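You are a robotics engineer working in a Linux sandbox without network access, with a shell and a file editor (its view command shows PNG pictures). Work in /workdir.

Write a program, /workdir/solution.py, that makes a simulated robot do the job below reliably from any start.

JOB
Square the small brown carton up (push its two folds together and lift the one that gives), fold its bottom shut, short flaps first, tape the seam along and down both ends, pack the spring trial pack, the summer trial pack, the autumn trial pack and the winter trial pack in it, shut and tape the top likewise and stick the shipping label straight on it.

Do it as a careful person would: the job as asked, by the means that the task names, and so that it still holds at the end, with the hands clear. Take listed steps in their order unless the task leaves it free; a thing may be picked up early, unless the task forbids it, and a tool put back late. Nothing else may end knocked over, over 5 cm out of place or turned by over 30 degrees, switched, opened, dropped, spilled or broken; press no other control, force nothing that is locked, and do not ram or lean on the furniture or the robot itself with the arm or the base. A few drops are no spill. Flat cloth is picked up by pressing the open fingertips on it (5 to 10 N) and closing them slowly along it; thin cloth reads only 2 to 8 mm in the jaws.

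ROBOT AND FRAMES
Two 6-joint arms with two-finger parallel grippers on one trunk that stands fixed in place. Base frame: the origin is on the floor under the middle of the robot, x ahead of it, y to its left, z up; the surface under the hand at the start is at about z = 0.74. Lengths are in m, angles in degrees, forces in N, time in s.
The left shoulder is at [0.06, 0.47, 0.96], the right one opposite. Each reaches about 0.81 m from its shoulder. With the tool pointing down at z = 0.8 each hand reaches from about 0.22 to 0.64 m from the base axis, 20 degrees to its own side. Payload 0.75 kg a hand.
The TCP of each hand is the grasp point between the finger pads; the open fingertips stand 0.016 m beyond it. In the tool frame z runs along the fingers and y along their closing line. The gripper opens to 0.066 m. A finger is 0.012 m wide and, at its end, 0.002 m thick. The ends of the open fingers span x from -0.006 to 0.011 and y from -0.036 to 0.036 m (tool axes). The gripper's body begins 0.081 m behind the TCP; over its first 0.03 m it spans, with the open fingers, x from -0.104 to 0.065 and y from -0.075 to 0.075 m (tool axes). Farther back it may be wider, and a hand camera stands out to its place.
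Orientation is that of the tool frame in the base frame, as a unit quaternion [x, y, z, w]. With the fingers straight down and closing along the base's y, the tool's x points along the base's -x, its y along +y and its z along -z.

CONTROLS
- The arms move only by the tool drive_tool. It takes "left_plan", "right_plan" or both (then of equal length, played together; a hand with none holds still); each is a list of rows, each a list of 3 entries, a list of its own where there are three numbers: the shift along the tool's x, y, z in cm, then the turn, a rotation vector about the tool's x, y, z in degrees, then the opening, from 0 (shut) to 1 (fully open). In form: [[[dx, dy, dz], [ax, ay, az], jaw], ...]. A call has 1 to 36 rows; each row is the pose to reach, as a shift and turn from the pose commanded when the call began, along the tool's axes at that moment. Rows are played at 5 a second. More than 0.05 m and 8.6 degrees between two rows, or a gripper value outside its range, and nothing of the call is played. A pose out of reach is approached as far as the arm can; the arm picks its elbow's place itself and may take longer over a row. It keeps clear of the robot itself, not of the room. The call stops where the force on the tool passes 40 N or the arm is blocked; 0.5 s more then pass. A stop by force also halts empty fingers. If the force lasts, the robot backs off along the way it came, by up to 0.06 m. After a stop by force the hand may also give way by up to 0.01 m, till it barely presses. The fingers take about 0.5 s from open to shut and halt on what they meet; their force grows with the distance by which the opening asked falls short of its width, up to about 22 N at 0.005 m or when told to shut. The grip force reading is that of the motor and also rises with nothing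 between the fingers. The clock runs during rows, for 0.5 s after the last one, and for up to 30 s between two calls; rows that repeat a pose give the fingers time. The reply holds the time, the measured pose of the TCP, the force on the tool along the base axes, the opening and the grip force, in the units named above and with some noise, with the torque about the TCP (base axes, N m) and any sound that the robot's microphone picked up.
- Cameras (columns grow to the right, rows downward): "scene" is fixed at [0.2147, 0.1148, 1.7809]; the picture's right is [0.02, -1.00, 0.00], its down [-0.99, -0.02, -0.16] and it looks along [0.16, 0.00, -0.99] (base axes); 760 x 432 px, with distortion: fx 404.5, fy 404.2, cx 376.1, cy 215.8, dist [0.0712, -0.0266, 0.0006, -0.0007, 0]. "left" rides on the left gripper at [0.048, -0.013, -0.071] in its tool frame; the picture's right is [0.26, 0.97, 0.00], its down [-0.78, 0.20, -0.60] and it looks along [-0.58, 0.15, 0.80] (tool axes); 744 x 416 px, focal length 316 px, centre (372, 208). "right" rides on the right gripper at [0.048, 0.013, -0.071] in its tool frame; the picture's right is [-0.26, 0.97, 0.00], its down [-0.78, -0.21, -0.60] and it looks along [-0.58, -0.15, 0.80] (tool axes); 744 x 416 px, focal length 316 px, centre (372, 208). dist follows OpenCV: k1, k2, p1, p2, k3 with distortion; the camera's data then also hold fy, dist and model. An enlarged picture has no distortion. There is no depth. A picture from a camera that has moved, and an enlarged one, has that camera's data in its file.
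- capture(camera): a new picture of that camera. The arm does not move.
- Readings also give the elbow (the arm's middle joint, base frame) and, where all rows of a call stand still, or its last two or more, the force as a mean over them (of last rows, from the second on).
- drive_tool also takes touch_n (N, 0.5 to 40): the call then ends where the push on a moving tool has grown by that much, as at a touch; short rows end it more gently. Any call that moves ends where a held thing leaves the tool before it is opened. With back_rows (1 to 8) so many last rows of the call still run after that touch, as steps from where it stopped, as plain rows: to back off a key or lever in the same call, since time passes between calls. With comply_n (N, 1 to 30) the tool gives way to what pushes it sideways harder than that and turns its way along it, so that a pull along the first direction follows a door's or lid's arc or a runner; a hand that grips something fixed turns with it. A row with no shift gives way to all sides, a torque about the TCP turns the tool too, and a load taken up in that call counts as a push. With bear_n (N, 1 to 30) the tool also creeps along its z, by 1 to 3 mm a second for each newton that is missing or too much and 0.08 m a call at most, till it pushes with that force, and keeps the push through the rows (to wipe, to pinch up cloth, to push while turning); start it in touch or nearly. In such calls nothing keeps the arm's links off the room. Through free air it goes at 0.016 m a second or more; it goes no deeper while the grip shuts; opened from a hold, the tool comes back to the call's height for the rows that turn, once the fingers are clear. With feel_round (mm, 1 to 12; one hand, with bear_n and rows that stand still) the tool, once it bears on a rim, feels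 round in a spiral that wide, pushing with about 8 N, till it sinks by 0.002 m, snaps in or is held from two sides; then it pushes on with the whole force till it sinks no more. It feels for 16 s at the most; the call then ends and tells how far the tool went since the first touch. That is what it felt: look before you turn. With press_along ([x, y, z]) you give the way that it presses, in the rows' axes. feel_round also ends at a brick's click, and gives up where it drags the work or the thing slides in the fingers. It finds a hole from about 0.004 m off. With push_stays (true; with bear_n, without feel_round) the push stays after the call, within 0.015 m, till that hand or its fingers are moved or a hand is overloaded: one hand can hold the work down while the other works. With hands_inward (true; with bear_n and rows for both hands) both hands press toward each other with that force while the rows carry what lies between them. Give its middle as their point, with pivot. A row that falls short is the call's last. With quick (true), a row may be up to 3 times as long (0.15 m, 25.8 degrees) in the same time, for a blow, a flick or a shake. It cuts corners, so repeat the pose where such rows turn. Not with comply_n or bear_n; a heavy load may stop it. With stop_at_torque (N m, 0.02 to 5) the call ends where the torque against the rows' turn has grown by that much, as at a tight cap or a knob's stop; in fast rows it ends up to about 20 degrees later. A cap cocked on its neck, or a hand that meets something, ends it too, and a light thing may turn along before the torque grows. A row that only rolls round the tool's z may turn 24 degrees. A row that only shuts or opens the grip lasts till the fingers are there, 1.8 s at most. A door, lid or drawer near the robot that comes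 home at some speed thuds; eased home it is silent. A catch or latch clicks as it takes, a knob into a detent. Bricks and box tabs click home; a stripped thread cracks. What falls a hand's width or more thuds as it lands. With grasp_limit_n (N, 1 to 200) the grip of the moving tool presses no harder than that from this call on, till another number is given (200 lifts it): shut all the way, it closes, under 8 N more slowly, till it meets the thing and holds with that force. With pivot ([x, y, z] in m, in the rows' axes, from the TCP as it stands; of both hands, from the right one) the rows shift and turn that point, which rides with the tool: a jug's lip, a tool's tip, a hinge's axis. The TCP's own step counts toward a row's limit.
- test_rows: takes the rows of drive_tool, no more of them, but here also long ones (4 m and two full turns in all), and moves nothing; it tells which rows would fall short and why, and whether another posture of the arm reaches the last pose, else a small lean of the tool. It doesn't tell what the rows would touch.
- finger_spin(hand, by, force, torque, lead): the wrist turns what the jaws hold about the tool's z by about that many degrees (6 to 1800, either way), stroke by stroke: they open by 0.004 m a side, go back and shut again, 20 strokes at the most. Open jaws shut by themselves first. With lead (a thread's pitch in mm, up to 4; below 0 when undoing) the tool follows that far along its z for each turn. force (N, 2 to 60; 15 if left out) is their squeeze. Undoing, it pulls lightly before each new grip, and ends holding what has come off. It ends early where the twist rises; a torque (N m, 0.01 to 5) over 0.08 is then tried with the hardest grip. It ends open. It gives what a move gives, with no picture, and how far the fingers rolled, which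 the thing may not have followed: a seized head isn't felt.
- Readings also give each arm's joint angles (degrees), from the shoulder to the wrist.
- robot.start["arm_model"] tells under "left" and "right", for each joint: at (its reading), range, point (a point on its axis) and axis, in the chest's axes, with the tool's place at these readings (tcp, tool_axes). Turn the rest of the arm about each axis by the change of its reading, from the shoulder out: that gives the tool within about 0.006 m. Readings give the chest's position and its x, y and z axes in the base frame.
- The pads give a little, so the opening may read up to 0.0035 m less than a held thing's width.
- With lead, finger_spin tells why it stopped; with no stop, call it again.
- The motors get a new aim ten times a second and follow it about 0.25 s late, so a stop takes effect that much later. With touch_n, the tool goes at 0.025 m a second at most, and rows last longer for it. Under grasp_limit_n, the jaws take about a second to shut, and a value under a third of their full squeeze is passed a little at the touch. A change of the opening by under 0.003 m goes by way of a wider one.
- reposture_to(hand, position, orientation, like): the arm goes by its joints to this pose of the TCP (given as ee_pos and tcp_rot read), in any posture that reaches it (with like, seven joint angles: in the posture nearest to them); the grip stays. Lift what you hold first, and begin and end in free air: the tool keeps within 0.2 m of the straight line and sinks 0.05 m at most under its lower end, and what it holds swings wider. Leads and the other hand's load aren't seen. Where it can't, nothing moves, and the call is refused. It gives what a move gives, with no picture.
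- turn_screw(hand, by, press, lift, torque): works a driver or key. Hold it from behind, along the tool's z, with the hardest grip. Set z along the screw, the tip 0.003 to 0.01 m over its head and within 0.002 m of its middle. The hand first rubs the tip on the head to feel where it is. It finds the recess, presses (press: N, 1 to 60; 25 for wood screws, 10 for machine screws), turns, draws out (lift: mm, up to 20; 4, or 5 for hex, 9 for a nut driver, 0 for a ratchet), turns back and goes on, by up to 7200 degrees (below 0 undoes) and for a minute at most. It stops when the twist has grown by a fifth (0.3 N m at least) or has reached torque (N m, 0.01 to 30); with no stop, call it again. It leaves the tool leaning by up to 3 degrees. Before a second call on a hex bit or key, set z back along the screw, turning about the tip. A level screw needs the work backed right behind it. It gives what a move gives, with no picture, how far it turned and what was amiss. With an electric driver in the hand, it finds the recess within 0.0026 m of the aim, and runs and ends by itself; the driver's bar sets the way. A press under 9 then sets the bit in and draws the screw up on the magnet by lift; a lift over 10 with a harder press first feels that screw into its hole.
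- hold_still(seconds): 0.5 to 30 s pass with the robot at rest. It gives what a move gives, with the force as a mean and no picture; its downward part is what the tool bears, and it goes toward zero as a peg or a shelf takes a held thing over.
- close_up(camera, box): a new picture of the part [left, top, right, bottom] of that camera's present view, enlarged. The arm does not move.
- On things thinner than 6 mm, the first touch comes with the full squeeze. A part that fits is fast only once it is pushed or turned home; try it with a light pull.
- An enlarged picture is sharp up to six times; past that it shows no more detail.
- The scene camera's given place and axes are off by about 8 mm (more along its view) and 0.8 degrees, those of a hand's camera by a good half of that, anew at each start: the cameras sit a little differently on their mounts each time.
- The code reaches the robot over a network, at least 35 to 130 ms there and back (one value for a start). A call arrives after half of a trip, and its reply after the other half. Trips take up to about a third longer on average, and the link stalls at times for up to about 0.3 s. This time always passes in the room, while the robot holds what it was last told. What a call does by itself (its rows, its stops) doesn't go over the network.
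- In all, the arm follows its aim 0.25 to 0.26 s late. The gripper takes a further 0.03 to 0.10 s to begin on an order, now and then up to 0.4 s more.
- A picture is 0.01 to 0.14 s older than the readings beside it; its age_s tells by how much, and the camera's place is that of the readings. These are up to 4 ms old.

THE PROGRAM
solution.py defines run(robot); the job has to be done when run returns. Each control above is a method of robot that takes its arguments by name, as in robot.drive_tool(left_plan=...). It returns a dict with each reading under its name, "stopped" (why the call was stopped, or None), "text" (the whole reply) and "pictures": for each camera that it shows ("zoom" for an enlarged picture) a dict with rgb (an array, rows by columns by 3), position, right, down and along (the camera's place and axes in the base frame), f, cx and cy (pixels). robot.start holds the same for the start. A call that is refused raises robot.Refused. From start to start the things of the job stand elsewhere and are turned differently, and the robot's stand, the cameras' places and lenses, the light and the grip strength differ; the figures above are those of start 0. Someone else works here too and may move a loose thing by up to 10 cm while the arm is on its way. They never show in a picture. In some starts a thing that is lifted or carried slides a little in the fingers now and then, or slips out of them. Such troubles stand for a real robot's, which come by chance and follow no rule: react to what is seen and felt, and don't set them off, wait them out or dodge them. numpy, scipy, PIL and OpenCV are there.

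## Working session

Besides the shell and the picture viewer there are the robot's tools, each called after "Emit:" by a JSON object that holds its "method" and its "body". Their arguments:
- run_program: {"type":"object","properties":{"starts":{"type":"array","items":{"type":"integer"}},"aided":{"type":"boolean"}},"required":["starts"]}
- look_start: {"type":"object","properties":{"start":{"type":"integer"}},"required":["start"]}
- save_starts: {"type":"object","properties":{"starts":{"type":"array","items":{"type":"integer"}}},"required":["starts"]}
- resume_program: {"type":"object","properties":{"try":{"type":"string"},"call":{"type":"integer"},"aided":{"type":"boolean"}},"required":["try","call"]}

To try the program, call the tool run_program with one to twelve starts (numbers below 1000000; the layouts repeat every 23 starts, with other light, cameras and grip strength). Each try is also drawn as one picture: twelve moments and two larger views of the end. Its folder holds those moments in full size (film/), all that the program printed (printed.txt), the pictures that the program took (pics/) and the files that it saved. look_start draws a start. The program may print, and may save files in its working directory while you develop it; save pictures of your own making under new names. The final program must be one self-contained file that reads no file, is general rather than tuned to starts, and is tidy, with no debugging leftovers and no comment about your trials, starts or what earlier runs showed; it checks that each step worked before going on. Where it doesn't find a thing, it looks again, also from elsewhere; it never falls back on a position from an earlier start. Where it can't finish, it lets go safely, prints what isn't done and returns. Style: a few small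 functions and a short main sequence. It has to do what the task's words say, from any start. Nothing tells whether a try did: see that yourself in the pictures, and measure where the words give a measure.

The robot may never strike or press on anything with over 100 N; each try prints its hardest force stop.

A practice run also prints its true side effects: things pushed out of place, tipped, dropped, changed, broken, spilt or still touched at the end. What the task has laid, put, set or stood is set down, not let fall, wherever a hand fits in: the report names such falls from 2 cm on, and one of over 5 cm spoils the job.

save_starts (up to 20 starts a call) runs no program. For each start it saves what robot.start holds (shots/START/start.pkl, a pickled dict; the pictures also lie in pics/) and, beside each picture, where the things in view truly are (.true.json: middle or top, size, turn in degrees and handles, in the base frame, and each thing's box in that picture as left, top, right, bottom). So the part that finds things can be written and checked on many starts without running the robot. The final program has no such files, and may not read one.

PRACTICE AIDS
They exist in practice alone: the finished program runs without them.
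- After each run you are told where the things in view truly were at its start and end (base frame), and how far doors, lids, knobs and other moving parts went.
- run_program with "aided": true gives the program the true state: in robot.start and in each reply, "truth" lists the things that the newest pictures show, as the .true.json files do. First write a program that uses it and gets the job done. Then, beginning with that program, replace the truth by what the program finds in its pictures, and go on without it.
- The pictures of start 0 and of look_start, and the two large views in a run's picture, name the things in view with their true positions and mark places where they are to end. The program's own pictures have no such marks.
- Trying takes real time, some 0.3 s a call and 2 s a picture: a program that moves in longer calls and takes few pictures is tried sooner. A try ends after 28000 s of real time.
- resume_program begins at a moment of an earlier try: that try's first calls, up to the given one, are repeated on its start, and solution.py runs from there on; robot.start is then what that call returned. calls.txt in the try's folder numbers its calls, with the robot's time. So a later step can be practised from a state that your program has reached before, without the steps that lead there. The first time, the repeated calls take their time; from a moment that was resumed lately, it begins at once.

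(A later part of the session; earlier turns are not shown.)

Emit:
{"method": "run_program", "body": {"starts": [1,4,8,10,12,16,19,21], "aided": true}}

```text
start 1: the program ran to its end; ended at 542 s after 336 calls; force stops 0; side effects: none; picture: runs/086_start1/film.png
truly, at the start (base frame, m): small brown carton middle [0.471, -0.083, 0.742], turned -66.0 degrees; spring trial pack middle [0.389, 0.313, 0.76], turned -138.0 degrees; small brown carton inside top [0.43, -0.101, 0.818], turned -66.0 degrees; summer trial pack middle [0.411, 0.158, 0.76], turned 133.0 degrees; autumn trial pack middle [0.486, 0.291, 0.76], turned -173.0 degrees; winter trial pack middle [0.525, 0.174, 0.76], turned -89.0 degrees; shipping label middle [0.652, 0.165, 0.815], turned -118.0 degrees; small brown carton left bottom flap middle [0.379, -0.085, 0.748], turned to 0.0 degrees (shut 90.0, open 0.0); small brown carton front bottom flap middle [0.389, -0.119, 0.742], turned to 0.0 degrees (shut 90.0, open 0.0); small brown carton left wall middle [0.456, -0.051, 0.748], turned to 2.0 degrees (shut 90.0, open 0.0); small brown carton left top flap middle [0.534, -0.017, 0.748], turned to 0.0 degrees (shut 90.0, open 0.0); small brown carton back bottom flap middle [0.449, -0.256, 0.751], turned to 0.0 degrees (shut 90.0, open 0.0); small brown carton front top flap middle [0.552, -0.047, 0.742], turned to 0.0 degrees (shut 90.0, open 0.0); small brown carton back wall middle [0.531, -0.22, 0.751], turned to 178.0 degrees (shut 90.0, open 0.0); label feeder middle [0.675, 0.153, 0.777], turned -118.0 degrees; small brown carton back top flap middle [0.612, -0.184, 0.751], turned to 0.0 degrees (shut 90.0, open 0.0)
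truly, at the end (base frame, m): small brown carton middle [0.357, -0.163, 0.866], turned -45.0 degrees; spring trial pack middle [0.389, 0.313, 0.76], turned -138.0 degrees; small brown carton inside top [0.412, -0.109, 0.911], turned -45.0 degrees; summer trial pack middle [0.535, 0.418, 0.76], turned 90.0 degrees; autumn trial pack middle [0.486, 0.291, 0.76], turned -173.0 degrees; winter trial pack middle [0.416, 0.416, 0.76], turned -119.0 degrees; shipping label middle [0.652, 0.165, 0.815], turned -118.0 degrees; small brown carton front bottom flap middle [0.384, -0.136, 0.917], turned to 89.9 degrees (shut 90.0, open 0.0); small brown carton right bottom flap middle [0.465, -0.161, 0.913], turned to 89.9 degrees (shut 90.0, open 0.0); small brown carton right wall middle [0.492, -0.189, 0.866], turned to 89.1 degrees (shut 90.0, open 0.0); small brown carton front top flap middle [0.358, -0.163, 0.778], turned to 0.4 degrees (shut 90.0, open 0.0); small brown carton left bottom flap middle [0.36, -0.058, 0.913], turned to 89.9 degrees (shut 90.0, open 0.0); small brown carton back bottom flap middle [0.441, -0.083, 0.917], turned to 90.2 degrees (shut 90.0, open 0.0); small brown carton right top flap middle [0.491, -0.188, 0.782], turned to 0.9 degrees (shut 90.0, open 0.0); small brown carton left wall middle [0.333, -0.031, 0.866], turned to 89.1 degrees (shut 90.0, open 0.0)
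truly, parts that move: small brown carton left bottom flap turns from 90 (shut) to 0 (open) degrees: 0 at the start, -4.8 to 104.9 on the way, 89.9 at the end; small brown carton front bottom flap turns from 90 (shut) to 0 (open) degrees: 0 at the start, -1.5 to 90.3 on the way, 89.9 at the end; small brown carton left wall turns from 90 (shut) to 0 (open) degrees: 2 at the start, 2 to 135 on the way, 89.1 at the end; small brown carton left top flap turns from 90 (shut) to 0 (open) degrees: 0 at the start, -1 to 2.6 on the way, -0.2 at the end; small brown carton back bottom flap turns from 90 (shut) to 0 (open) degrees: 0 at the start, -1.5 to 90.3 on the way, 90.2 at the end; small brown carton front top flap turns from 90 (shut) to 0 (open) degrees: 0 at the start, -1.5 to 4.3 on the way, 0.4 at the end; small brown carton back wall turns from 90 (shut) to 0 (open) degrees: 178 at the start, 45 to 178 on the way, 90.9 at the end; small brown carton back top flap turns from 90 (shut) to 0 (open) degrees: 0 at the start, -3 to 0.4 on the way, -3 at the end
tape seam: a pose is out of reach
tape seam: the tape gun is out of reach
tape seam: the tape gun is out of reach

start 4: the program ran to its end; ended at 285 s after 184 calls; force stops 0; side effects: none; picture: runs/086_start4/film.png
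truly, at the start (base frame, m): small brown carton middle [0.45, -0.101, 0.742], turned -91.0 degrees; spring trial pack middle [0.393, 0.392, 0.76], turned 35.0 degrees; small brown carton inside top [0.406, -0.1, 0.818], turned -91.0 degrees; summer trial pack middle [0.362, 0.263, 0.76], turned -177.0 degrees; autumn trial pack middle [0.472, 0.203, 0.76], turned 2.0 degrees; winter trial pack middle [0.36, 0.132, 0.76], turned -140.0 degrees; shipping label middle [0.604, 0.239, 0.815], turned -70.0 degrees; small brown carton left bottom flap middle [0.366, -0.064, 0.748], turned to 0.0 degrees (shut 90.0, open 0.0); small brown carton front bottom flap middle [0.361, -0.099, 0.742], turned to 0.0 degrees (shut 90.0, open 0.0); small brown carton left wall middle [0.451, -0.066, 0.748], turned to 2.0 degrees (shut 90.0, open 0.0); small brown carton left top flap middle [0.536, -0.067, 0.748], turned to 0.0 degrees (shut 90.0, open 0.0); small brown carton front top flap middle [0.539, -0.102, 0.742], turned to 0.0 degrees (shut 90.0, open 0.0); small brown carton back bottom flap middle [0.359, -0.249, 0.751], turned to 0.0 degrees (shut 90.0, open 0.0); small brown carton back wall middle [0.448, -0.251, 0.751], turned to 178.0 degrees (shut 90.0, open 0.0); small brown carton right bottom flap middle [0.362, -0.284, 0.744], turned to -0.0 degrees (shut 90.0, open 0.0); small brown carton right wall middle [0.447, -0.286, 0.744], turned to 2.0 degrees (shut 90.0, open 0.0)
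truly, at the end (base frame, m): small brown carton middle [0.262, -0.013, 0.866], turned -88.0 degrees; small brown carton inside top [0.339, -0.01, 0.911], turned -88.0 degrees; summer trial pack middle [0.362, 0.263, 0.76], turned -177.0 degrees; autumn trial pack middle [0.532, 0.419, 0.76], turned 89.0 degrees; winter trial pack middle [0.47, 0.302, 0.76], turned -120.0 degrees; shipping label middle [0.604, 0.239, 0.815], turned -70.0 degrees; small brown carton right bottom flap middle [0.343, -0.123, 0.951], turned to -0.8 degrees (shut 90.0, open 0.0); small brown carton left bottom flap middle [0.335, 0.102, 0.951], turned to -0.8 degrees (shut 90.0, open 0.0); small brown carton right wall middle [0.343, -0.122, 0.866], turned to 89.2 degrees (shut 90.0, open 0.0); red tape gun middle [0.492, -0.437, 0.769], turned -13.0 degrees; small brown carton left wall middle [0.335, 0.101, 0.866], turned to 89.2 degrees (shut 90.0, open 0.0); small brown carton right top flap middle [0.343, -0.123, 0.782], turned to -0.0 degrees (shut 90.0, open 0.0); small brown carton left top flap middle [0.335, 0.1, 0.782], turned to 1.2 degrees (shut 90.0, open 0.0); small brown carton front bottom flap middle [0.263, -0.013, 0.955], turned to 1.2 degrees (shut 90.0, open 0.0)
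truly, parts that move: small brown carton left bottom flap turns from 90 (shut) to 0 (open) degrees: 0 at the start, -4.7 to 0.1 on the way, -0.8 at the end; small brown carton front bottom flap turns from 90 (shut) to 0 (open) degrees: 0 at the start, 0 to 1.2 on the way, 1.2 at the end; small brown carton left wall turns from 90 (shut) to 0 (open) degrees: 2 at the start, 2 to 135 on the way, 89.2 at the end; small brown carton left top flap turns from 90 (shut) to 0 (open) degrees: 0 at the start, 0 to 5.3 on the way, 1.2 at the end; small brown carton front top flap turns from 90 (shut) to 0 (open) degrees: 0 at the start, 0 to 1.2 on the way, 1.2 at the end; small brown carton back bottom flap turns from 90 (shut) to 0 (open) degrees: 0 at the start, 0 to 0 on the way, 0 at the end; small brown carton back wall turns from 90 (shut) to 0 (open) degrees: 178 at the start, 45 to 178 on the way, 90.8 at the end; small brown carton right bottom flap turns from 90 (shut) to 0 (open) degrees: -0 at the start, -8.7 to -0 on the way, -0.8 at the end
stand on end: a pose is out of reach
stand on end: a pose is out of reach
stand on end: a pose is out of reach

start 8: the program ran to its end; ended at 356 s after 216 calls; force stops 0; side effects: none; picture: runs/086_start8/film.png
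truly, at the start (base frame, m): spring trial pack middle [0.454, 0.326, 0.76], turned 140.0 degrees; small brown carton inside top [0.362, -0.111, 0.818], turned -81.0 degrees; summer trial pack middle [0.339, 0.374, 0.76], turned -25.0 degrees; autumn trial pack middle [0.433, 0.16, 0.76], turned 52.0 degrees; winter trial pack middle [0.583, 0.166, 0.76], turned 120.0 degrees; shipping label middle [0.575, 0.329, 0.815], turned -117.0 degrees; small brown carton left bottom flap middle [0.316, -0.083, 0.748], turned to 0.0 degrees (shut 90.0, open 0.0); label feeder middle [0.599, 0.317, 0.777], turned -117.0 degrees; small brown carton front bottom flap middle [0.318, -0.118, 0.742], turned to 0.0 degrees (shut 90.0, open 0.0); small brown carton left wall middle [0.4, -0.069, 0.748], turned to 2.0 degrees (shut 90.0, open 0.0); small brown carton left top flap middle [0.484, -0.055, 0.748], turned to 0.0 degrees (shut 90.0, open 0.0); small brown carton back bottom flap middle [0.342, -0.266, 0.751], turned to 0.0 degrees (shut 90.0, open 0.0); small brown carton front top flap middle [0.493, -0.089, 0.742], turned to 0.0 degrees (shut 90.0, open 0.0); small brown carton back wall middle [0.43, -0.252, 0.751], turned to 178.0 degrees (shut 90.0, open 0.0); small brown carton back top flap middle [0.518, -0.237, 0.751], turned to 0.0 degrees (shut 90.0, open 0.0)
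truly, at the end (base frame, m): small brown carton middle [0.291, -0.052, 0.866], turned -75.0 degrees; spring trial pack middle [0.454, 0.326, 0.76], turned 140.0 degrees; small brown carton inside top [0.365, -0.032, 0.911], turned -75.0 degrees; summer trial pack middle [0.339, 0.374, 0.76], turned -25.0 degrees; autumn trial pack middle [0.349, 0.235, 0.76], turned 89.0 degrees; winter trial pack middle [0.476, 0.432, 0.76], turned 87.0 degrees; shipping label middle [0.575, 0.329, 0.815], turned -117.0 degrees; small brown carton right wall middle [0.394, -0.142, 0.866], turned to 88.7 degrees (shut 90.0, open 0.0); small brown carton right bottom flap middle [0.385, -0.106, 0.922], turned to 76.1 degrees (shut 90.0, open 0.0); small brown carton front bottom flap middle [0.301, -0.049, 0.954], turned to 16.4 degrees (shut 90.0, open 0.0); small brown carton left wall middle [0.337, 0.074, 0.866], turned to 88.7 degrees (shut 90.0, open 0.0); small brown carton right top flap middle [0.394, -0.142, 0.782], turned to -0.0 degrees (shut 90.0, open 0.0); small brown carton left bottom flap middle [0.346, 0.037, 0.917], turned to 84.3 degrees (shut 90.0, open 0.0); label feeder middle [0.599, 0.317, 0.777], turned -117.0 degrees
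truly, parts that move: small brown carton left bottom flap turns from 90 (shut) to 0 (open) degrees: 0 at the start, -4.2 to 105.6 on the way, 84.3 at the end; small brown carton front bottom flap turns from 90 (shut) to 0 (open) degrees: 0 at the start, -1.5 to 39.6 on the way, 16.4 at the end; small brown carton left wall turns from 90 (shut) to 0 (open) degrees: 2 at the start, 2 to 135 on the way, 88.7 at the end; small brown carton left top flap turns from 90 (shut) to 0 (open) degrees: 0 at the start, 0 to 9.3 on the way, 1.1 at the end; small brown carton back bottom flap turns from 90 (shut) to 0 (open) degrees: 0 at the start, -1.4 to 0.5 on the way, -1.3 at the end; small brown carton front top flap turns from 90 (shut) to 0 (open) degrees: 0 at the start, -6.2 to 0.9 on the way, -0.6 at the end; small brown carton back wall turns from 90 (shut) to 0 (open) degrees: 178 at the start, 45 to 178 on the way, 91.3 at the end; small brown carton back top flap turns from 90 (shut) to 0 (open) degrees: 0 at the start, 0 to 0.1 on the way, 0.1 at the end
fold flaps: the far long flap is not between the fingers
fold flaps: the far long flap is not between the fingers
fold flaps: the far long flap is not between the fingers

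start 10: the program ran to its end; ended at 382 s after 234 calls; force stops 3, the hardest at 49 N; side effects: trial carton right bottom is still touched; trial carton front bottom is still touched; picture: runs/086_start10/film.png
truly, at the start (base frame, m): spring trial pack middle [0.246, 0.255, 0.76], turned -58.0 degrees; small brown carton inside top [0.272, -0.116, 0.818], turned -56.0 degrees; summer trial pack middle [0.389, 0.41, 0.76], turned -66.0 degrees; autumn trial pack middle [0.405, 0.235, 0.76], turned -62.0 degrees; winter trial pack middle [0.312, 0.11, 0.76], turned -147.0 degrees; shipping label middle [0.526, 0.193, 0.815], turned -108.0 degrees; small brown carton left wall middle [0.289, -0.062, 0.748], turned to 2.0 degrees (shut 90.0, open 0.0); small brown carton left top flap middle [0.36, -0.015, 0.748], turned to 0.0 degrees (shut 90.0, open 0.0); small brown carton front top flap middle [0.383, -0.042, 0.742], turned to 0.0 degrees (shut 90.0, open 0.0); small brown carton left bottom flap middle [0.218, -0.109, 0.748], turned to 0.0 degrees (shut 90.0, open 0.0); small brown carton front bottom flap middle [0.235, -0.14, 0.742], turned to 0.0 degrees (shut 90.0, open 0.0); small brown carton back wall middle [0.392, -0.216, 0.751], turned to 178.0 degrees (shut 90.0, open 0.0); small brown carton back top flap middle [0.466, -0.167, 0.751], turned to 0.0 degrees (shut 90.0, open 0.0); label feeder middle [0.551, 0.185, 0.777], turned -108.0 degrees; small brown carton back bottom flap middle [0.318, -0.265, 0.751], turned to 0.0 degrees (shut 90.0, open 0.0); small brown carton right wall middle [0.411, -0.245, 0.744], turned to 2.0 degrees (shut 90.0, open 0.0)
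truly, at the end (base frame, m): small brown carton middle [0.314, -0.411, 0.943], turned 55.0 degrees; spring trial pack middle [0.277, 0.34, 0.76], turned 59.0 degrees; autumn trial pack middle [0.405, 0.235, 0.76], turned -62.0 degrees; winter trial pack middle [0.529, 0.42, 0.76], turned -90.0 degrees; shipping label middle [0.526, 0.193, 0.815], turned -108.0 degrees; small brown carton front bottom flap middle [0.228, -0.423, 0.96], turned to 12.7 degrees (shut 90.0, open 0.0); small brown carton right bottom flap middle [0.256, -0.333, 1.013], turned to 83.3 degrees (shut 90.0, open 0.0); small brown carton right wall middle [0.311, -0.313, 1.039], turned to 89.1 degrees (shut 90.0, open 0.0); small brown carton front top flap middle [0.399, -0.391, 0.925], turned to -1.3 degrees (shut 90.0, open 0.0); small brown carton left bottom flap middle [0.232, -0.367, 0.87], turned to 80.9 degrees (shut 90.0, open 0.0); small brown carton right top flap middle [0.392, -0.294, 1.021], turned to -0.0 degrees (shut 90.0, open 0.0); small brown carton back bottom flap middle [0.194, -0.296, 0.938], turned to 17.3 degrees (shut 90.0, open 0.0); small brown carton back wall middle [0.273, -0.265, 0.918], turned to 90.9 degrees (shut 90.0, open 0.0); small brown carton left wall middle [0.277, -0.363, 0.823], turned to 89.1 degrees (shut 90.0, open 0.0); small brown carton back top flap middle [0.358, -0.245, 0.9], turned to 1.5 degrees (shut 90.0, open 0.0); small brown carton left top flap middle [0.357, -0.343, 0.807], turned to 1.1 degrees (shut 90.0, open 0.0)
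truly, parts that move: small brown carton left wall turns from 90 (shut) to 0 (open) degrees: 2 at the start, 2 to 135 on the way, 89.1 at the end; small brown carton left top flap turns from 90 (shut) to 0 (open) degrees: 0 at the start, 0 to 12.7 on the way, 1.1 at the end; small brown carton front top flap turns from 90 (shut) to 0 (open) degrees: 0 at the start, -4.3 to 3.3 on the way, -1.3 at the end; small brown carton left bottom flap turns from 90 (shut) to 0 (open) degrees: 0 at the start, -15.8 to 103.6 on the way, 80.9 at the end; small brown carton front bottom flap turns from 90 (shut) to 0 (open) degrees: 0 at the start, -1.5 to 38 on the way, 12.7 at the end; small brown carton back wall turns from 90 (shut) to 0 (open) degrees: 178 at the start, 45 to 178 on the way, 90.9 at the end; small brown carton back top flap turns from 90 (shut) to 0 (open) degrees: 0 at the start, 0 to 7.9 on the way, 1.5 at the end; small brown carton back bottom flap turns from 90 (shut) to 0 (open) degrees: 0 at the start, -1.5 to 39.3 on the way, 17.3 at the end
square up: stopped in row 4 (right hand): the force on the tool passed its limit at 40 N (the readings are from after the stop); the commanded pose is now the measured one
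fold flaps: stopped in row 1 (right hand): the force on the tool passed its limit at 49 N (the readings are from after the stop); the commanded pose is now the measured one
fold flaps: stopped in row 1 (right hand): the force on the tool passed its limit at 45 N (the readings are from after the stop); the commanded pose is now the measured one
fold flaps: the carton does not stand as it should

start 12: the program ran to its end; ended at 159 s after 89 calls; force stops 1, the hardest at 40 N; side effects: none; picture: runs/086_start12/film.png
truly, at the start (base frame, m): spring trial pack middle [0.336, 0.341, 0.76], turned 54.0 degrees; small brown carton inside top [0.325, -0.068, 0.818], turned -82.0 degrees; summer trial pack middle [0.368, 0.179, 0.76], turned 5.0 degrees; autumn trial pack middle [0.467, 0.372, 0.76], turned 123.0 degrees; winter trial pack middle [0.468, 0.219, 0.76], turned -4.0 degrees; shipping label middle [0.566, 0.208, 0.815], turned -107.0 degrees; small brown carton left wall middle [0.365, -0.028, 0.748], turned to 2.0 degrees (shut 90.0, open 0.0); small brown carton left bottom flap middle [0.281, -0.039, 0.748], turned to 0.0 degrees (shut 90.0, open 0.0); small brown carton front bottom flap middle [0.281, -0.074, 0.742], turned to 0.0 degrees (shut 90.0, open 0.0); small brown carton left top flap middle [0.449, -0.016, 0.748], turned to 0.0 degrees (shut 90.0, open 0.0); small brown carton front top flap middle [0.458, -0.051, 0.742], turned to 0.0 degrees (shut 90.0, open 0.0); small brown carton back wall middle [0.39, -0.211, 0.751], turned to 178.0 degrees (shut 90.0, open 0.0); small brown carton back bottom flap middle [0.302, -0.223, 0.751], turned to 0.0 degrees (shut 90.0, open 0.0); small brown carton back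 top flap middle [0.478, -0.199, 0.751], turned to 0.0 degrees (shut 90.0, open 0.0); label feeder middle [0.591, 0.201, 0.777], turned -107.0 degrees
truly, at the end (base frame, m): small brown carton middle [0.37, -0.062, 0.742], turned -82.0 degrees; spring trial pack middle [0.336, 0.341, 0.76], turned 54.0 degrees; small brown carton inside top [0.325, -0.068, 0.818], turned -82.0 degrees; summer trial pack middle [0.586, 0.393, 0.76], turned 121.0 degrees; autumn trial pack middle [0.467, 0.372, 0.76], turned 123.0 degrees; winter trial pack middle [0.468, 0.219, 0.76], turned -4.0 degrees; shipping label middle [0.566, 0.208, 0.815], turned -107.0 degrees; small brown carton right bottom flap middle [0.31, -0.257, 0.744], turned to -0.0 degrees (shut 90.0, open 0.0); small brown carton back bottom flap middle [0.302, -0.223, 0.751], turned to 0.0 degrees (shut 90.0, open 0.0); small brown carton right wall middle [0.394, -0.246, 0.744], turned to 2.0 degrees (shut 90.0, open 0.0); small brown carton back wall middle [0.39, -0.211, 0.751], turned to 178.0 degrees (shut 90.0, open 0.0); small brown carton back top flap middle [0.478, -0.199, 0.751], turned to 0.0 degrees (shut 90.0, open 0.0); red tape gun middle [0.601, -0.457, 0.769], turned -9.0 degrees
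truly, parts that move: small brown carton left wall turns from 90 (shut) to 0 (open) degrees: 2 at the start, 2 to 2 on the way, 2 at the end; small brown carton left bottom flap turns from 90 (shut) to 0 (open) degrees: 0 at the start, 0 to 0 on the way, 0 at the end; small brown carton front bottom flap turns from 90 (shut) to 0 (open) degrees: 0 at the start, 0 to 0 on the way, 0 at the end; small brown carton left top flap turns from 90 (shut) to 0 (open) degrees: 0 at the start, 0 to 0 on the way, 0 at the end; small brown carton front top flap turns from 90 (shut) to 0 (open) degrees: 0 at the start, 0 to 0 on the way, 0 at the end; small brown carton back wall turns from 90 (shut) to 0 (open) degrees: 178 at the start, 178 to 178 on the way, 178 at the end; small brown carton back bottom flap turns from 90 (shut) to 0 (open) degrees: 0 at the start, 0 to 0 on the way, 0 at the end; small brown carton back top flap turns from 90 (shut) to 0 (open) degrees: 0 at the start, 0 to 0 on the way, 0 at the end
set aside: a finger has come down on the winter pack
set aside: a finger has come down on the winter pack
set aside: stopped in row 1 (left hand): the force on the tool passed its limit at 40 N (the readings are from after the stop); the commanded pose is now the measured one

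start 16: the program ran to its end; ended at 1030 s after 595 calls; force stops 1, the hardest at 40 N; side effects: none; picture: runs/086_start16/film.png
truly, at the start (base frame, m): spring trial pack middle [0.298, 0.165, 0.76], turned -164.0 degrees; small brown carton inside top [0.317, -0.099, 0.818], turned -94.0 degrees; summer trial pack middle [0.489, 0.309, 0.76], turned -56.0 degrees; autumn trial pack middle [0.506, 0.165, 0.76], turned 118.0 degrees; winter trial pack middle [0.321, 0.291, 0.76], turned 90.0 degrees; shipping label middle [0.615, 0.195, 0.815], turned -99.0 degrees; small brown carton left wall middle [0.364, -0.067, 0.748], turned to 2.0 degrees (shut 90.0, open 0.0); small brown carton left bottom flap middle [0.279, -0.062, 0.748], turned to 0.0 degrees (shut 90.0, open 0.0); small brown carton front bottom flap middle [0.273, -0.096, 0.742], turned to 0.0 degrees (shut 90.0, open 0.0); small brown carton left top flap middle [0.449, -0.073, 0.748], turned to 0.0 degrees (shut 90.0, open 0.0); small brown carton front top flap middle [0.45, -0.108, 0.742], turned to 0.0 degrees (shut 90.0, open 0.0); small brown carton back wall middle [0.352, -0.252, 0.751], turned to 178.0 degrees (shut 90.0, open 0.0); small brown carton back bottom flap middle [0.263, -0.246, 0.751], turned to 0.0 degrees (shut 90.0, open 0.0); small brown carton back top flap middle [0.44, -0.258, 0.751], turned to 0.0 degrees (shut 90.0, open 0.0); label feeder middle [0.641, 0.191, 0.777], turned -99.0 degrees; leaflet middle [0.729, -0.133, 0.873], turned -80.0 degrees
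truly, at the end (base frame, m): small brown carton middle [0.384, -0.016, 0.792], turned -44.0 degrees; autumn trial pack middle [0.385, -0.107, 0.807], turned -134.0 degrees; shipping label middle [0.356, -0.056, 0.845], turned -135.0 degrees; red tape gun middle [0.457, -0.536, 0.769], turned 5.0 degrees; small brown carton right top flap middle [0.384, -0.122, 0.839], turned to 90.0 degrees (shut 90.0, open 0.0); small brown carton back top flap middle [0.304, -0.099, 0.843], turned to 90.3 degrees (shut 90.0, open 0.0); small brown carton back wall middle [0.278, -0.127, 0.792], turned to 90.1 degrees (shut 90.0, open 0.0); small brown carton right wall middle [0.412, -0.148, 0.792], turned to 89.9 degrees (shut 90.0, open 0.0); small brown carton front top flap middle [0.358, -0.043, 0.843], turned to 90.3 degrees (shut 90.0, open 0.0); small brown carton left top flap middle [0.278, -0.02, 0.839], turned to 90.0 degrees (shut 90.0, open 0.0)
truly, parts that move: small brown carton left wall turns from 90 (shut) to 0 (open) degrees: 2 at the start, 2 to 132.9 on the way, 89.9 at the end; small brown carton left bottom flap turns from 90 (shut) to 0 (open) degrees: 0 at the start, -10.1 to 105.8 on the way, 89.7 at the end; small brown carton front bottom flap turns from 90 (shut) to 0 (open) degrees: 0 at the start, -1.5 to 90.3 on the way, 90 at the end; small brown carton left top flap turns from 90 (shut) to 0 (open) degrees: 0 at the start, -0.7 to 98.1 on the way, 90 at the end; small brown carton front top flap turns from 90 (shut) to 0 (open) degrees: 0 at the start, -40.5 to 90.3 on the way, 90.3 at the end; small brown carton back wall turns from 90 (shut) to 0 (open) degrees: 178 at the start, 47.1 to 178 on the way, 90.1 at the end; small brown carton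 back bottom flap turns from 90 (shut) to 0 (open) degrees: 0 at the start, -1.4 to 90.3 on the way, 90 at the end; small brown carton back top flap turns from 90 (shut) to 0 (open) degrees: 0 at the start, -5.4 to 90.3 on the way, 90.3 at the end
square up: stopped in row 3 (right hand): the force on the tool passed its limit at 40 N (the readings are from after the stop); the commanded pose is now the measured one
fold flaps: the far long flap is not between the fingers

start 19: the program ran to its end; ended at 319 s after 210 calls; force stops 0; side effects: none; picture: runs/086_start19/film.png
truly, at the start (base frame, m): small brown carton middle [0.434, -0.071, 0.742], turned -62.0 degrees; spring trial pack middle [0.413, 0.264, 0.76], turned -78.0 degrees; small brown carton inside top [0.395, -0.091, 0.818], turned -62.0 degrees; summer trial pack middle [0.383, 0.127, 0.76], turned 3.0 degrees; autumn trial pack middle [0.527, 0.279, 0.76], turned -93.0 degrees; winter trial pack middle [0.493, 0.145, 0.76], turned -29.0 degrees; shipping label middle [0.664, 0.191, 0.815], turned -101.0 degrees; small brown carton left bottom flap middle [0.343, -0.079, 0.748], turned to 0.0 degrees (shut 90.0, open 0.0); small brown carton front bottom flap middle [0.356, -0.112, 0.742], turned to 0.0 degrees (shut 90.0, open 0.0); small brown carton left wall middle [0.418, -0.04, 0.748], turned to 2.0 degrees (shut 90.0, open 0.0); small brown carton left top flap middle [0.493, 0.0, 0.748], turned to 0.0 degrees (shut 90.0, open 0.0); small brown carton front top flap middle [0.513, -0.029, 0.742], turned to 0.0 degrees (shut 90.0, open 0.0); small brown carton back bottom flap middle [0.425, -0.245, 0.751], turned to 0.0 degrees (shut 90.0, open 0.0);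 small brown carton back wall middle [0.504, -0.203, 0.751], turned to 178.0 degrees (shut 90.0, open 0.0); small brown carton back top flap middle [0.583, -0.162, 0.751], turned to 0.0 degrees (shut 90.0, open 0.0); label feeder middle [0.689, 0.186, 0.777], turned -101.0 degrees
truly, at the end (base frame, m): small brown carton middle [0.423, -0.062, 0.742], turned -88.0 degrees; spring trial pack middle [0.413, 0.264, 0.76], turned -78.0 degrees; small brown carton inside top [0.378, -0.064, 0.818], turned -88.0 degrees; summer trial pack middle [0.533, 0.419, 0.76], turned 90.0 degrees; autumn trial pack middle [0.527, 0.279, 0.76], turned -93.0 degrees; winter trial pack middle [0.411, 0.419, 0.76], turned 91.0 degrees; shipping label middle [0.664, 0.191, 0.815], turned -101.0 degrees; small brown carton right bottom flap middle [0.344, -0.25, 0.744], turned to -0.0 degrees (shut 90.0, open 0.0); small brown carton back bottom flap middle [0.339, -0.215, 0.751], turned to 0.4 degrees (shut 90.0, open 0.0); red tape gun middle [0.524, -0.425, 0.769], turned 31.0 degrees; small brown carton right wall middle [0.429, -0.247, 0.744], turned to 2.0 degrees (shut 90.0, open 0.0); small brown carton back wall middle [0.428, -0.212, 0.751], turned to 178.0 degrees (shut 90.0, open 0.0); small brown carton back top flap middle [0.516, -0.209, 0.751], turned to -0.0 degrees (shut 90.0, open 0.0)
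truly, parts that move: small brown carton left bottom flap turns from 90 (shut) to 0 (open) degrees: 0 at the start, 0 to 0 on the way, 0 at the end; small brown carton front bottom flap turns from 90 (shut) to 0 (open) degrees: 0 at the start, 0 to 0.1 on the way, 0.1 at the end; small brown carton left wall turns from 90 (shut) to 0 (open) degrees: 2 at the start, 2 to 2 on the way, 2 at the end; small brown carton left top flap turns from 90 (shut) to 0 (open) degrees: 0 at the start, 0 to 0.3 on the way, 0.3 at the end; small brown carton front top flap turns from 90 (shut) to 0 (open) degrees: 0 at the start, 0 to 0.1 on the way, 0 at the end; small brown carton back bottom flap turns from 90 (shut) to 0 (open) degrees: 0 at the start, 0 to 0.5 on the way, 0.4 at the end; small brown carton back wall turns from 90 (shut) to 0 (open) degrees: 178 at the start, 178 to 178 on the way, 178 at the end; small brown carton back top flap turns from 90 (shut) to 0 (open) degrees: 0 at the start, 0 to 0 on the way, -0 at the end
square up: the carton has sprung back
square up: a finger has slipped over its fold
square up: a finger has slipped over its fold

start 21: the program ran to its end; ended at 1030 s after 588 calls; force stops 0; side effects: none; picture: runs/086_start21/film.png
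truly, at the start (base frame, m): spring trial pack middle [0.394, 0.375, 0.76], turned 46.0 degrees; small brown carton inside top [0.368, -0.083, 0.818], turned -82.0 degrees; summer trial pack middle [0.333, 0.224, 0.76], turned -175.0 degrees; autumn trial pack middle [0.417, 0.261, 0.76], turned 5.0 degrees; winter trial pack middle [0.439, 0.14, 0.76], turned -23.0 degrees; shipping label middle [0.543, 0.276, 0.815], turned -90.0 degrees; small brown carton left bottom flap middle [0.323, -0.054, 0.748], turned to 0.0 degrees (shut 90.0, open 0.0); small brown carton left wall middle [0.407, -0.043, 0.748], turned to 2.0 degrees (shut 90.0, open 0.0); small brown carton front bottom flap middle [0.324, -0.089, 0.742], turned to 0.0 degrees (shut 90.0, open 0.0); label feeder middle [0.569, 0.276, 0.777], turned -90.0 degrees; small brown carton left top flap middle [0.491, -0.031, 0.748], turned to 0.0 degrees (shut 90.0, open 0.0); small brown carton front top flap middle [0.5, -0.065, 0.742], turned to 0.0 degrees (shut 90.0, open 0.0); small brown carton back bottom flap middle [0.344, -0.238, 0.751], turned to 0.0 degrees (shut 90.0, open 0.0); small brown carton back wall middle [0.432, -0.226, 0.751], turned to 178.0 degrees (shut 90.0, open 0.0); small brown carton back top flap middle [0.52, -0.214, 0.751], turned to 0.0 degrees (shut 90.0, open 0.0)
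truly, at the end (base frame, m): small brown carton middle [0.442, -0.07, 0.792], turned -40.0 degrees; spring trial pack middle [0.436, -0.158, 0.767], turned -132.0 degrees; autumn trial pack middle [0.438, -0.154, 0.807], turned -131.0 degrees; winter trial pack middle [0.35, -0.083, 0.807], turned 46.0 degrees; shipping label middle [0.543, 0.276, 0.815], turned -90.0 degrees; small brown carton back top flap middle [0.362, -0.165, 0.867], turned to 51.6 degrees (shut 90.0, open 0.0); red tape gun middle [0.463, -0.451, 0.769], turned 20.0 degrees; small brown carton back wall middle [0.343, -0.187, 0.792], turned to 90.3 degrees (shut 90.0, open 0.0); small brown carton right top flap middle [0.448, -0.176, 0.841], turned to 87.2 degrees (shut 90.0, open 0.0); small brown carton right wall middle [0.477, -0.201, 0.792], turned to 89.7 degrees (shut 90.0, open 0.0); small brown carton left top flap middle [0.336, -0.081, 0.841], turned to 87.2 degrees (shut 90.0, open 0.0); small brown carton front top flap middle [0.423, -0.093, 0.867], turned to 51.0 degrees (shut 90.0, open 0.0); label feeder middle [0.569, 0.276, 0.777], turned -90.0 degrees; small brown carton left wall middle [0.307, -0.056, 0.792], turned to 89.7 degrees (shut 90.0, open 0.0)
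truly, parts that move: small brown carton left bottom flap turns from 90 (shut) to 0 (open) degrees: 0 at the start, -10 to 104.1 on the way, 89.7 at the end; small brown carton left wall turns from 90 (shut) to 0 (open) degrees: 2 at the start, 2 to 135 on the way, 89.7 at the end; small brown carton front bottom flap turns from 90 (shut) to 0 (open) degrees: 0 at the start, -1.5 to 90.3 on the way, 90 at the end; small brown carton left top flap turns from 90 (shut) to 0 (open) degrees: 0 at the start, -0.8 to 98 on the way, 87.2 at the end; small brown carton front top flap turns from 90 (shut) to 0 (open) degrees: 0 at the start, -51.9 to 90.3 on the way, 51 at the end; small brown carton back bottom flap turns from 90 (shut) to 0 (open) degrees: 0 at the start, -0.4 to 90.3 on the way, 90 at the end; small brown carton back wall turns from 90 (shut) to 0 (open) degrees: 178 at the start, 45 to 178 on the way, 90.3 at the end; small brown carton back top flap turns from 90 (shut) to 0 (open) degrees: 0 at the start, -7 to 90.3 on the way, 51.6 at the end
tape seam: the long flaps are not pressed flat
tape seam: the tape gun is caught
pack: a finger has come down on the autumn pack
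tape seam: the long flaps are not pressed flat
tape seam: the long flaps are not pressed flat
tape seam: the long flaps are not pressed flat
```

```bash
cd /workdir; for r in runs/086_*; do echo $r $(grep -c . $r/log.txt) $(grep "^CK" $r/log.txt | awk '{printf "%s:%d ", $2, $6}'); grep "PRINT\|GAVE\|FINI\|CAL\|LIMIT" $r/log.txt | cut -c1-130 | uniq -c; done
```

```text
runs/086_start1 121 s0:70 s1:70 s2:97 s3:97 s4:122 s5:243 s6:265 s7:308
      1   LIMIT right -99.0 [ 0.5949 -0.2465  1.2152] [ 17.  25.  34.  23.  81. -31.]
      1 PRINT tape seam: a pose is out of reach
      1   LIMIT right -99.0 [ 0.5836 -0.2698  1.2101] [ 14.  39.  16.  25.  91. -28.]
      1   LIMIT right -99.0 [ 0.5836 -0.2698  1.2101] [ 12.  38.  15.  26.  95. -28.]
      2 PRINT tape seam: the tape gun is out of reach
      1 GAVE UP taping the bottom the tape gun is out of reach
runs/086_start10 85 s0:69 s1:99 s2:99 s3:99 s4:126 s5:265 s6:286
      1 PRINT square up: stopped in row 4 (right hand): the force on the tool passed its limit at 40 N (the readings are from after the st
      1 PRINT fold flaps: stopped in row 1 (right hand): the force on the tool passed its limit at 49 N (the readings are from after the s
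      1 PRINT fold flaps: stopped in row 1 (right hand): the force on the tool passed its limit at 45 N (the readings are from after the s
      1 PRINT fold flaps: the carton does not stand as it should
      1 GAVE UP folding the bottom the carton does not stand as it should
runs/086_start12 14 s0:68 s1:68 s2:96 s3:96
      2 PRINT set aside: a finger has come down on the winter pack
      1 PRINT set aside: stopped in row 1 (left hand): the force on the tool passed its limit at 40 N (the readings are from after the sto
      1 GAVE UP making room stopped in row 1 (left hand): the force on the tool passed its limit at 40 N (the readings are from after the 
runs/086_start16 199 s0:71 s1:101 s2:101 s3:128 s4:128 s5:276 s6:298 s7:397 s8:561 s9:611 s10:629 s11:662 s12:694 s13:727 s14:758 s15:803 s16:967 s17:1029
      1 PRINT square up: stopped in row 3 (right hand): the force on the tool passed its limit at 40 N (the readings are from after the st
      1 PRINT fold flaps: the far long flap is not between the fingers
      1 FINISHED 1029.7
runs/086_start19 80 s0:69 s1:69 s2:97 s3:97 s4:129
      1 PRINT square up: the carton has sprung back
      2 PRINT square up: a finger has slipped over its fold
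      1 GAVE UP squaring the carton up a finger has slipped over its fold
runs/086_start21 176 s0:72 s1:72 s2:100 s3:100 s4:131 s5:246 s6:269 s7:313 s8:641 s9:692 s10:709 s11:743 s12:773 s13:830 s14:863 s15:909
      1 PRINT tape seam: the long flaps are not pressed flat
      1 PRINT tape seam: the tape gun is caught
      1 PRINT pack: a finger has come down on the autumn pack
      3 PRINT tape seam: the long flaps are not pressed flat
      1 GAVE UP taping the top the long flaps are not pressed flat
runs/086_start4 69 s0:70 s1:70 s2:70 s3:98 s4:125 s5:228
      3 PRINT stand on end: a pose is out of reach
      1 GAVE UP standing it on end a pose is out of reach
runs/086_start8 79 s0:68 s1:68 s2:68 s3:93 s4:119 s5:218 s6:239
      3 PRINT fold flaps: the far long flap is not between the fingers
      1 GAVE UP folding the bottom the far long flap is not between the fingers
```

View /workdir/runs/086_start16/film.png

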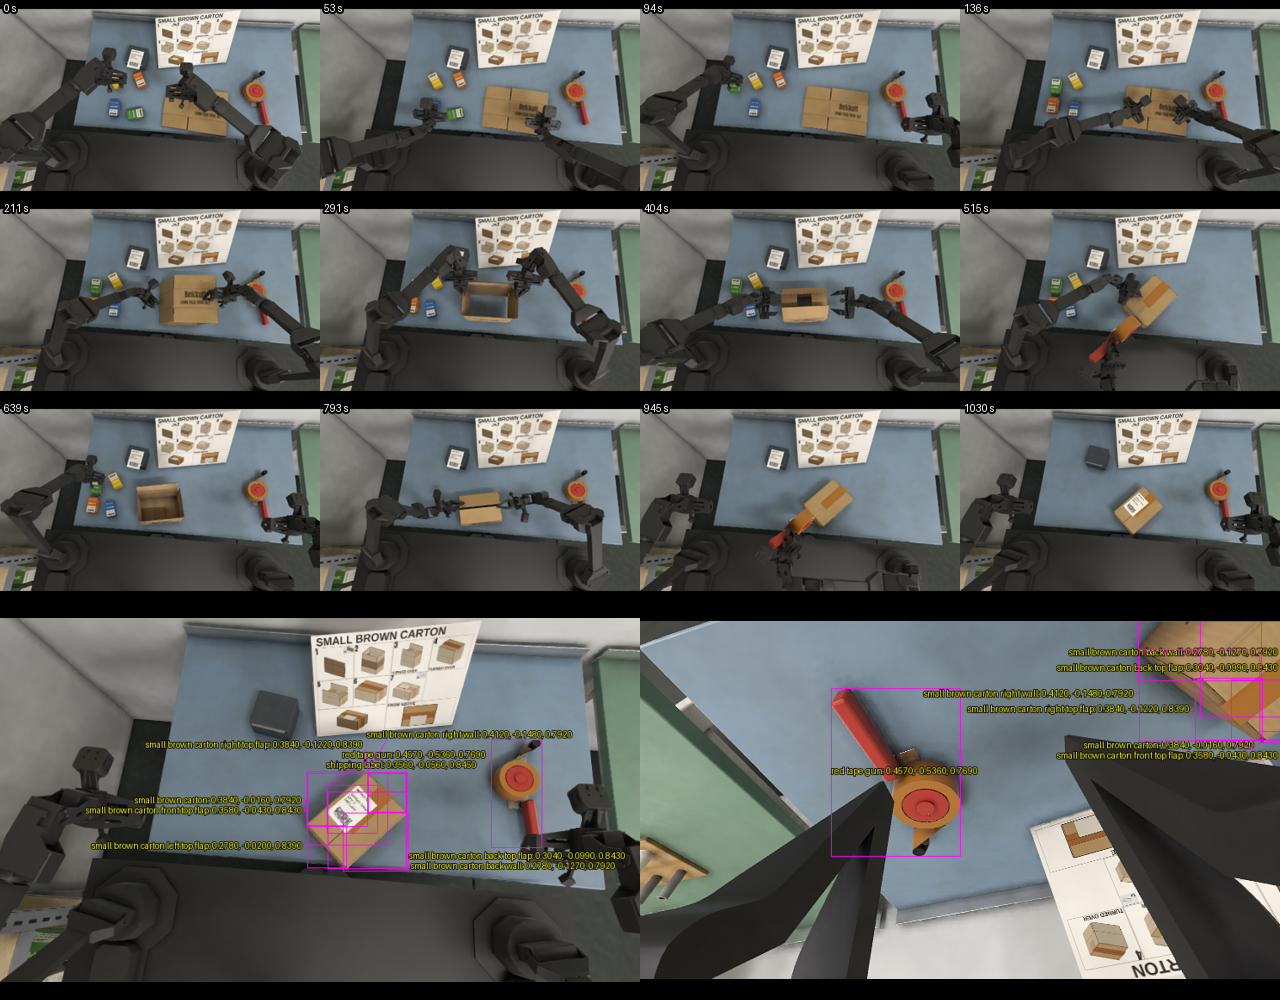

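```bash
cd /workdir; sed -n '/== 15/,$p' runs/086_start16/log.txt | cut -c1-190; sed -n '/== 6/,/== 7/p' runs/086_start16/log.txt | cut -c1-150
```

```text
== 15 taping the top
  box #464 folded [0.33  0.027 0.845] -79 {'l': 86, 'r': 86, 'n': 36, 'f': 35} wall 90 tilt 90
  box #471 folded [ 0.378 -0.122  0.845] -44 {'l': 86, 'r': 85, 'n': 35, 'f': 34} wall 90 tilt 90
  box #473 folded [ 0.378 -0.122  0.845] -44 {'l': 86, 'r': 85, 'n': 35, 'f': 34} wall 90 tilt 90
    pressed #482 [ 0.377 -0.122] -44 [90, 90, 90, 90] [ 7 -4 16] [ 5  2 16] 
  box #487 shut [ 0.377 -0.122  0.845] -44 {'l': 90, 'r': 90, 'n': 90, 'f': 88} wall 90 tilt 90
  gun ([0.452, -0.526, 0.769], 7.0, 0, [[0.362, -0.555, 0.769]])
    beside #502 [ 0.377 -0.122] -44 [90, 90, 90, 88] [-1  4 14] [-7 -1 -4] [ 0.167  0.002 -0.058] phi 20 side 0 read [ 0.159  0.    -0.059] off [0.002 0.01  0.013]
  #509 drive_tool:  | heard: rip
    wall #511 [ 0.377 -0.122] -44 [90, 90, 90, 88] [ 0  5 15] [ 9 -2 -4] [ 0.126 -0.004 -0.071] phi 16 side 1 read [ 0.113 -0.003 -0.069] off [0.002 0.01  0.013]
  #512 drive_tool:  | heard: rip, snap, rip
  #513 drive_tool:  | heard: rip
    climb #515 [ 0.377 -0.122] -44 [90, 90, 90, 88] [-1  5 15] [ 4 -4 -9] [ 0.124 -0.001 -0.022] phi 16 side 1 read [ 0.112 -0.001 -0.02 ] off [0.002 0.016 0.025]
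  #516 drive_tool:  | heard: rip
    climb #517 [ 0.377 -0.122] -44 [90, 90, 90, 88] [ 0  5 15] [ 4 -2 -8] [ 0.125 -0.    -0.016] phi 16 side 1 read [ 0.112 -0.    -0.013] off [0.002 0.016 0.025]
    climb #519 [ 0.377 -0.122] -44 [90, 90, 90, 88] [-1  5 15] [ 3 -3 -8] [ 0.125 -0.001 -0.008] phi 16 side 1 read [ 0.112 -0.    -0.006] off [0.002 0.016 0.025]
  #520 drive_tool:  | heard: rip
    climb #521 [ 0.377 -0.122] -44 [90, 90, 90, 88] [-1  3 14] [ 4 -3 -6] [0.118 0.003 0.005] phi 17 side 1 read [0.105 0.003 0.007] off [0.002 0.016 0.025]
    climb #523 [ 0.377 -0.122] -44 [90, 90, 90, 88] [ 1  4 14] [ 1 -2 -6] [0.1   0.004 0.014] phi 19 side 2 read [0.098 0.004 0.016] off [0.002 0.016 0.025]
  #524 drive_tool:  | heard: rip
    top #525 [ 0.377 -0.123] -44 [90, 90, 90, 89] [ 0  3 12] [5 1 5] [0.084 0.015 0.012] phi 13 side 0 read [0.084 0.016 0.013] off [0.002 0.016 0.025]
  #526 drive_tool:  | heard: rip, rip, rip
  #527 drive_tool:  | heard: rip
    half #528 [ 0.377 -0.123] -44 [90, 90, 90, 90] [ 0  4 14] [4 3 5] [ 0.009 -0.005  0.01 ] phi -6 side 0 read [0.007 0.004 0.011] off [-0.003 -0.001  0.025]
  #534 drive_tool:  | heard: rip
    end #536 [ 0.377 -0.122] -44 [90, 90, 90, 90] [-3  2 23] [-1 -4  4] [-0.098 -0.013  0.01 ] phi -15 side 2 read [-0.103 -0.001  0.014] off [-0.006  0.001  0.025]
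  #538 drive_tool:  | heard: snap
    far wall #543 [ 0.377 -0.123] -44 [90, 90, 90, 90] [ 1  1 22] [-7 12 -6] [-0.124 -0.02  -0.041] phi -52 side 1 read [-0.124 -0.005 -0.025] off [0.001 0.007 0.014]
    down #545 [ 0.377 -0.123] -44 [90, 90, 90, 90] [ 0  1 24] [-6  6 -1] [-0.126 -0.018 -0.078] phi -50 side 0 read [-0.124 -0.002 -0.061] off [0.001 0.007 0.014]
  box #558 shut [ 0.377 -0.123  0.845] -44 {'l': 90, 'r': 90, 'n': 90, 'f': 90} wall 90 tilt 90
CK s16 call 558 t 967.7
== 16 sticking the label on
    pinched #571 [ 0.377 -0.123] -44 [90, 90, 90, 90] [-16   9  14] [ 1  1 -1] label [-0.049  0.395 -0.024] 35 0
    hover #578 [ 0.377 -0.123] -44 [90, 90, 90, 90] [1 0 1] [2 0 0] label [0.02  0.029 0.057] -1 35
    laid #580 [ 0.377 -0.123] -44 [90, 90, 90, 90] [ 1 -2  3] [ 1  1 -1] label [0.009 0.029 0.007] -1 2
    held #584 [ 0.377 -0.122] -44 [90, 90, 90, 90] [1 0 4] [ 0 -8 19] label [0.008 0.028 0.006] -1 0
    out #586 [ 0.377 -0.121] -44 [90, 90, 90, 90] [ 5 -6  6] [ 2 -8 19] label [0.008 0.028 0.001] -1 0
    alone #590 [ 0.376 -0.121] -44 [90, 90, 90, 90] [ 3 -1  2] [ 1 -7 18] label [0.009 0.029 0.001] -1 0
    rubbed #592 [ 0.331 -0.071] -44 [90, 90, 90, 90] [ 3 -1  0] [ 0  0 -3] label [0.008 0.029 0.   ] -1 0
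    end #595 [ 0.331 -0.071] -44 [90, 90, 90, 90] [ 2 -1  1] [2 0 2] label [0.008 0.029 0.   ] -1 0
CK s17 call 595 t 1029.7
FINISHED 1029.7
== 6 folding the bottom
  box #200 open [ 0.346 -0.012  0.917] -92 {'l': -1, 'r': 0, 'n': 1, 'f': 0} wall 85 tilt 90
  box #202 open [ 0.346 -0.012  0.917] -92 {'l': -1, 'r': 0, 'n': 1, 'f': 0} wall 85 tilt 90
    short #205 [ 0.352 -0.015] -94 [101, 82, -2, -1] [ 0 -1  6] [-1 -1  5] 
  #207 drive_tool: stopped in row 12 (right hand): the held thing left the tool; the commanded pose is now th | 
    tucked #209 [ 0.361 -0.013] -91 [104, 92, 40, -1] [ 3 -2 11] [-5 -5 10] 
PRINT fold flaps: the far long flap is not between the fingers
  box #217 open [ 0.359 -0.046  0.917] -82 {'l': 88, 'r': 71, 'n': 16, 'f': -1} wall 87 tilt 90
  box #219 open [ 0.359 -0.046  0.917] -82 {'l': 88, 'r': 71, 'n': 16, 'f': -1} wall 87 tilt 90
  box #226 open [0.35  0.01  0.917] -85 {'l': 88, 'r': 71, 'n': 16, 'f': -1} wall 87 tilt 90
  box #228 open [0.35  0.01  0.917] -85 {'l': 88, 'r': 71, 'n': 16, 'f': -1} wall 87 tilt 90
    short #231 [0.348 0.01 ] -84 [103, 86, 16, -1] [0 1 4] [ 0 -2  4] 
  #233 drive_tool: stopped in row 12 (right hand): the held thing left the tool; the commanded pose is now th | 
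    tucked #235 [0.359 0.012] -83 [105, 88, 41, -1] [-1  2 14] [-2 -2  6] 
    out #241 [0.348 0.008] -83 [86, 88, 23, 52] [3 0 4] [-2 -3  6] 
    near #243 [0.344 0.006] -84 [89, 89, 79, 74] [ 0  5 16] [-4 -3  4] 
  box #247 folded [0.343 0.005 0.917] -83 {'l': 86, 'r': 86, 'n': 38, 'f': 37} wall 90 tilt 90
CK s7 call 247 t 397.5
== 7 taping the bottom
```

```bash
cd /workdir
for r in 086_start16 086_start1 086_start21 080_start20; do echo $r; sed -n '/== 7/,/== 8/p' runs/$r/log.txt | grep -A9 "    end #" | cut -c1-175 | sed 's/\[90, 90, 90, 90\]//; s/drive_tool:  | //'; done
```

```text
086_start16
    end #320 [ 0.369 -0.122] -40  [-1  0 23] [ 0 -3  1] [-0.1   -0.018  0.012] phi -15 side 1 read [-0.103  0.001  0.014] off [-0.006  0.001  0.025]
  #322 heard: snap
    far wall #326 [ 0.369 -0.122] -40  [ 1 -1 23] [-7 10 -5] [-0.124 -0.03  -0.035] phi -52 side 2 read [-0.12  -0.003 -0.02 ] off [-0.     0.004  0.018]
    down #328 [ 0.369 -0.122] -40  [ 1 -1 23] [-5  5 -1] [-0.123 -0.028 -0.072] phi -51 side 1 read [-0.12  -0.002 -0.057] off [-0.     0.004  0.018]
  box #342 shut [ 0.37  -0.122  0.917] -40 {'l': 90, 'r': 90, 'n': 90, 'f': 90} wall 89 tilt 90
CK s8 call 342 t 561.1
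== 8 turning it over
086_start1
    end #265 [ 0.418 -0.112] -38  [ 1 -1 20] [-1 -3  0] [-0.087 -0.001  0.013] phi -14 side 1 read [-0.102  0.     0.009] off [-0.001  0.005  0.025]
  #271 heard: rip
    far wall #272 [ 0.418 -0.112] -38  [ 0  0 20] [-6 11 -3] [-0.125 -0.    -0.024] phi -51 side 1 read [-0.12  -0.001 -0.024] off [0.004 0.006 0.016]
  #273 heard: rip
    down #274 [ 0.418 -0.112] -38  [ 1 -1 20] [-6  5 -1] [-0.125  0.003 -0.059] phi -50 side -1 read [-0.119  0.001 -0.06 ] off [0.004 0.006 0.016]
  #276 heard: snap
  LIMIT right -99.0 [ 0.5949 -0.2465  1.2152] [ 17.  25.  34.  23.  81. -31.]
  #280 right hand out of reach, approached as far as the arm can: row 14 (row 14: the arm is stretched; short by 0.004 m and 0.0 degrees)
PRINT tape seam: a pose is out of reach
  #282 right hand out of reach, approached as far as the arm can: row 1 (row 1: the arm is stretched; short by 0.005 m and 2.0 degrees) / heard: thud
086_start21
    end #369 [ 0.375 -0.117] -40  [ 1  0 20] [ 0 -4  1] [-0.084 -0.024  0.013] phi -17 side 2 read [-0.103  0.001  0.013] off [-0.006  0.002  0.025]
    far wall #376 [ 0.39  -0.126] -34  [ 1  1 18] [-7 11 -4] [-0.121 -0.014 -0.029] phi -55 side 1 read [-0.116 -0.004 -0.025] off [0.004 0.005 0.013]
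    down #378 [ 0.39  -0.126] -34  [ 0  0 19] [-6  3 -1] [-0.122 -0.011 -0.067] phi -53 side -1 read [-0.117 -0.002 -0.062] off [0.004 0.005 0.013]
  box #391 shut [ 0.39  -0.126  0.917] -34 {'l': 90, 'r': 90, 'n': 90, 'f': 90} wall 88 tilt 90
CK s8 call 391 t 641.8
== 8 turning it over
080_start20
    end #174 [ 0.37  -0.109] -39 [90, 90, 89, 90] [ 1 -1 20] [-1 -4 -4] [-0.081  0.002  0.013] phi -16 side 3 read [-0.102 -0.003  0.005] off [0.002 0.004 0.025]
  #176 heard: snap
  #180 heard: rip
    far wall #181 [ 0.37  -0.109] -39 [90, 90, 89, 90] [ 1  0 19] [-8 11  0] [-0.118  0.004  0.004] phi -57 side 2 read [-0.121 -0.001 -0.015] off [0.002 0.006 0.017]
  #183 heard: rip
    down #184 [ 0.372 -0.111] -39 [90, 90, 89, 90] [ 1  0 18] [-4  4 -2] [-0.124 -0.007 -0.078] phi -50 side 2 read [-0.11  -0.007 -0.086] off [ 0.002 -0.002 -0.011]
  #186 heard: snap
  box #197 shut [ 0.372 -0.111  0.917] -39 {'l': 90, 'r': 90, 'n': 89, 'f': 90} wall 88 tilt 90
CK s8 call 197 t 330.2
== 8 turning it over
```

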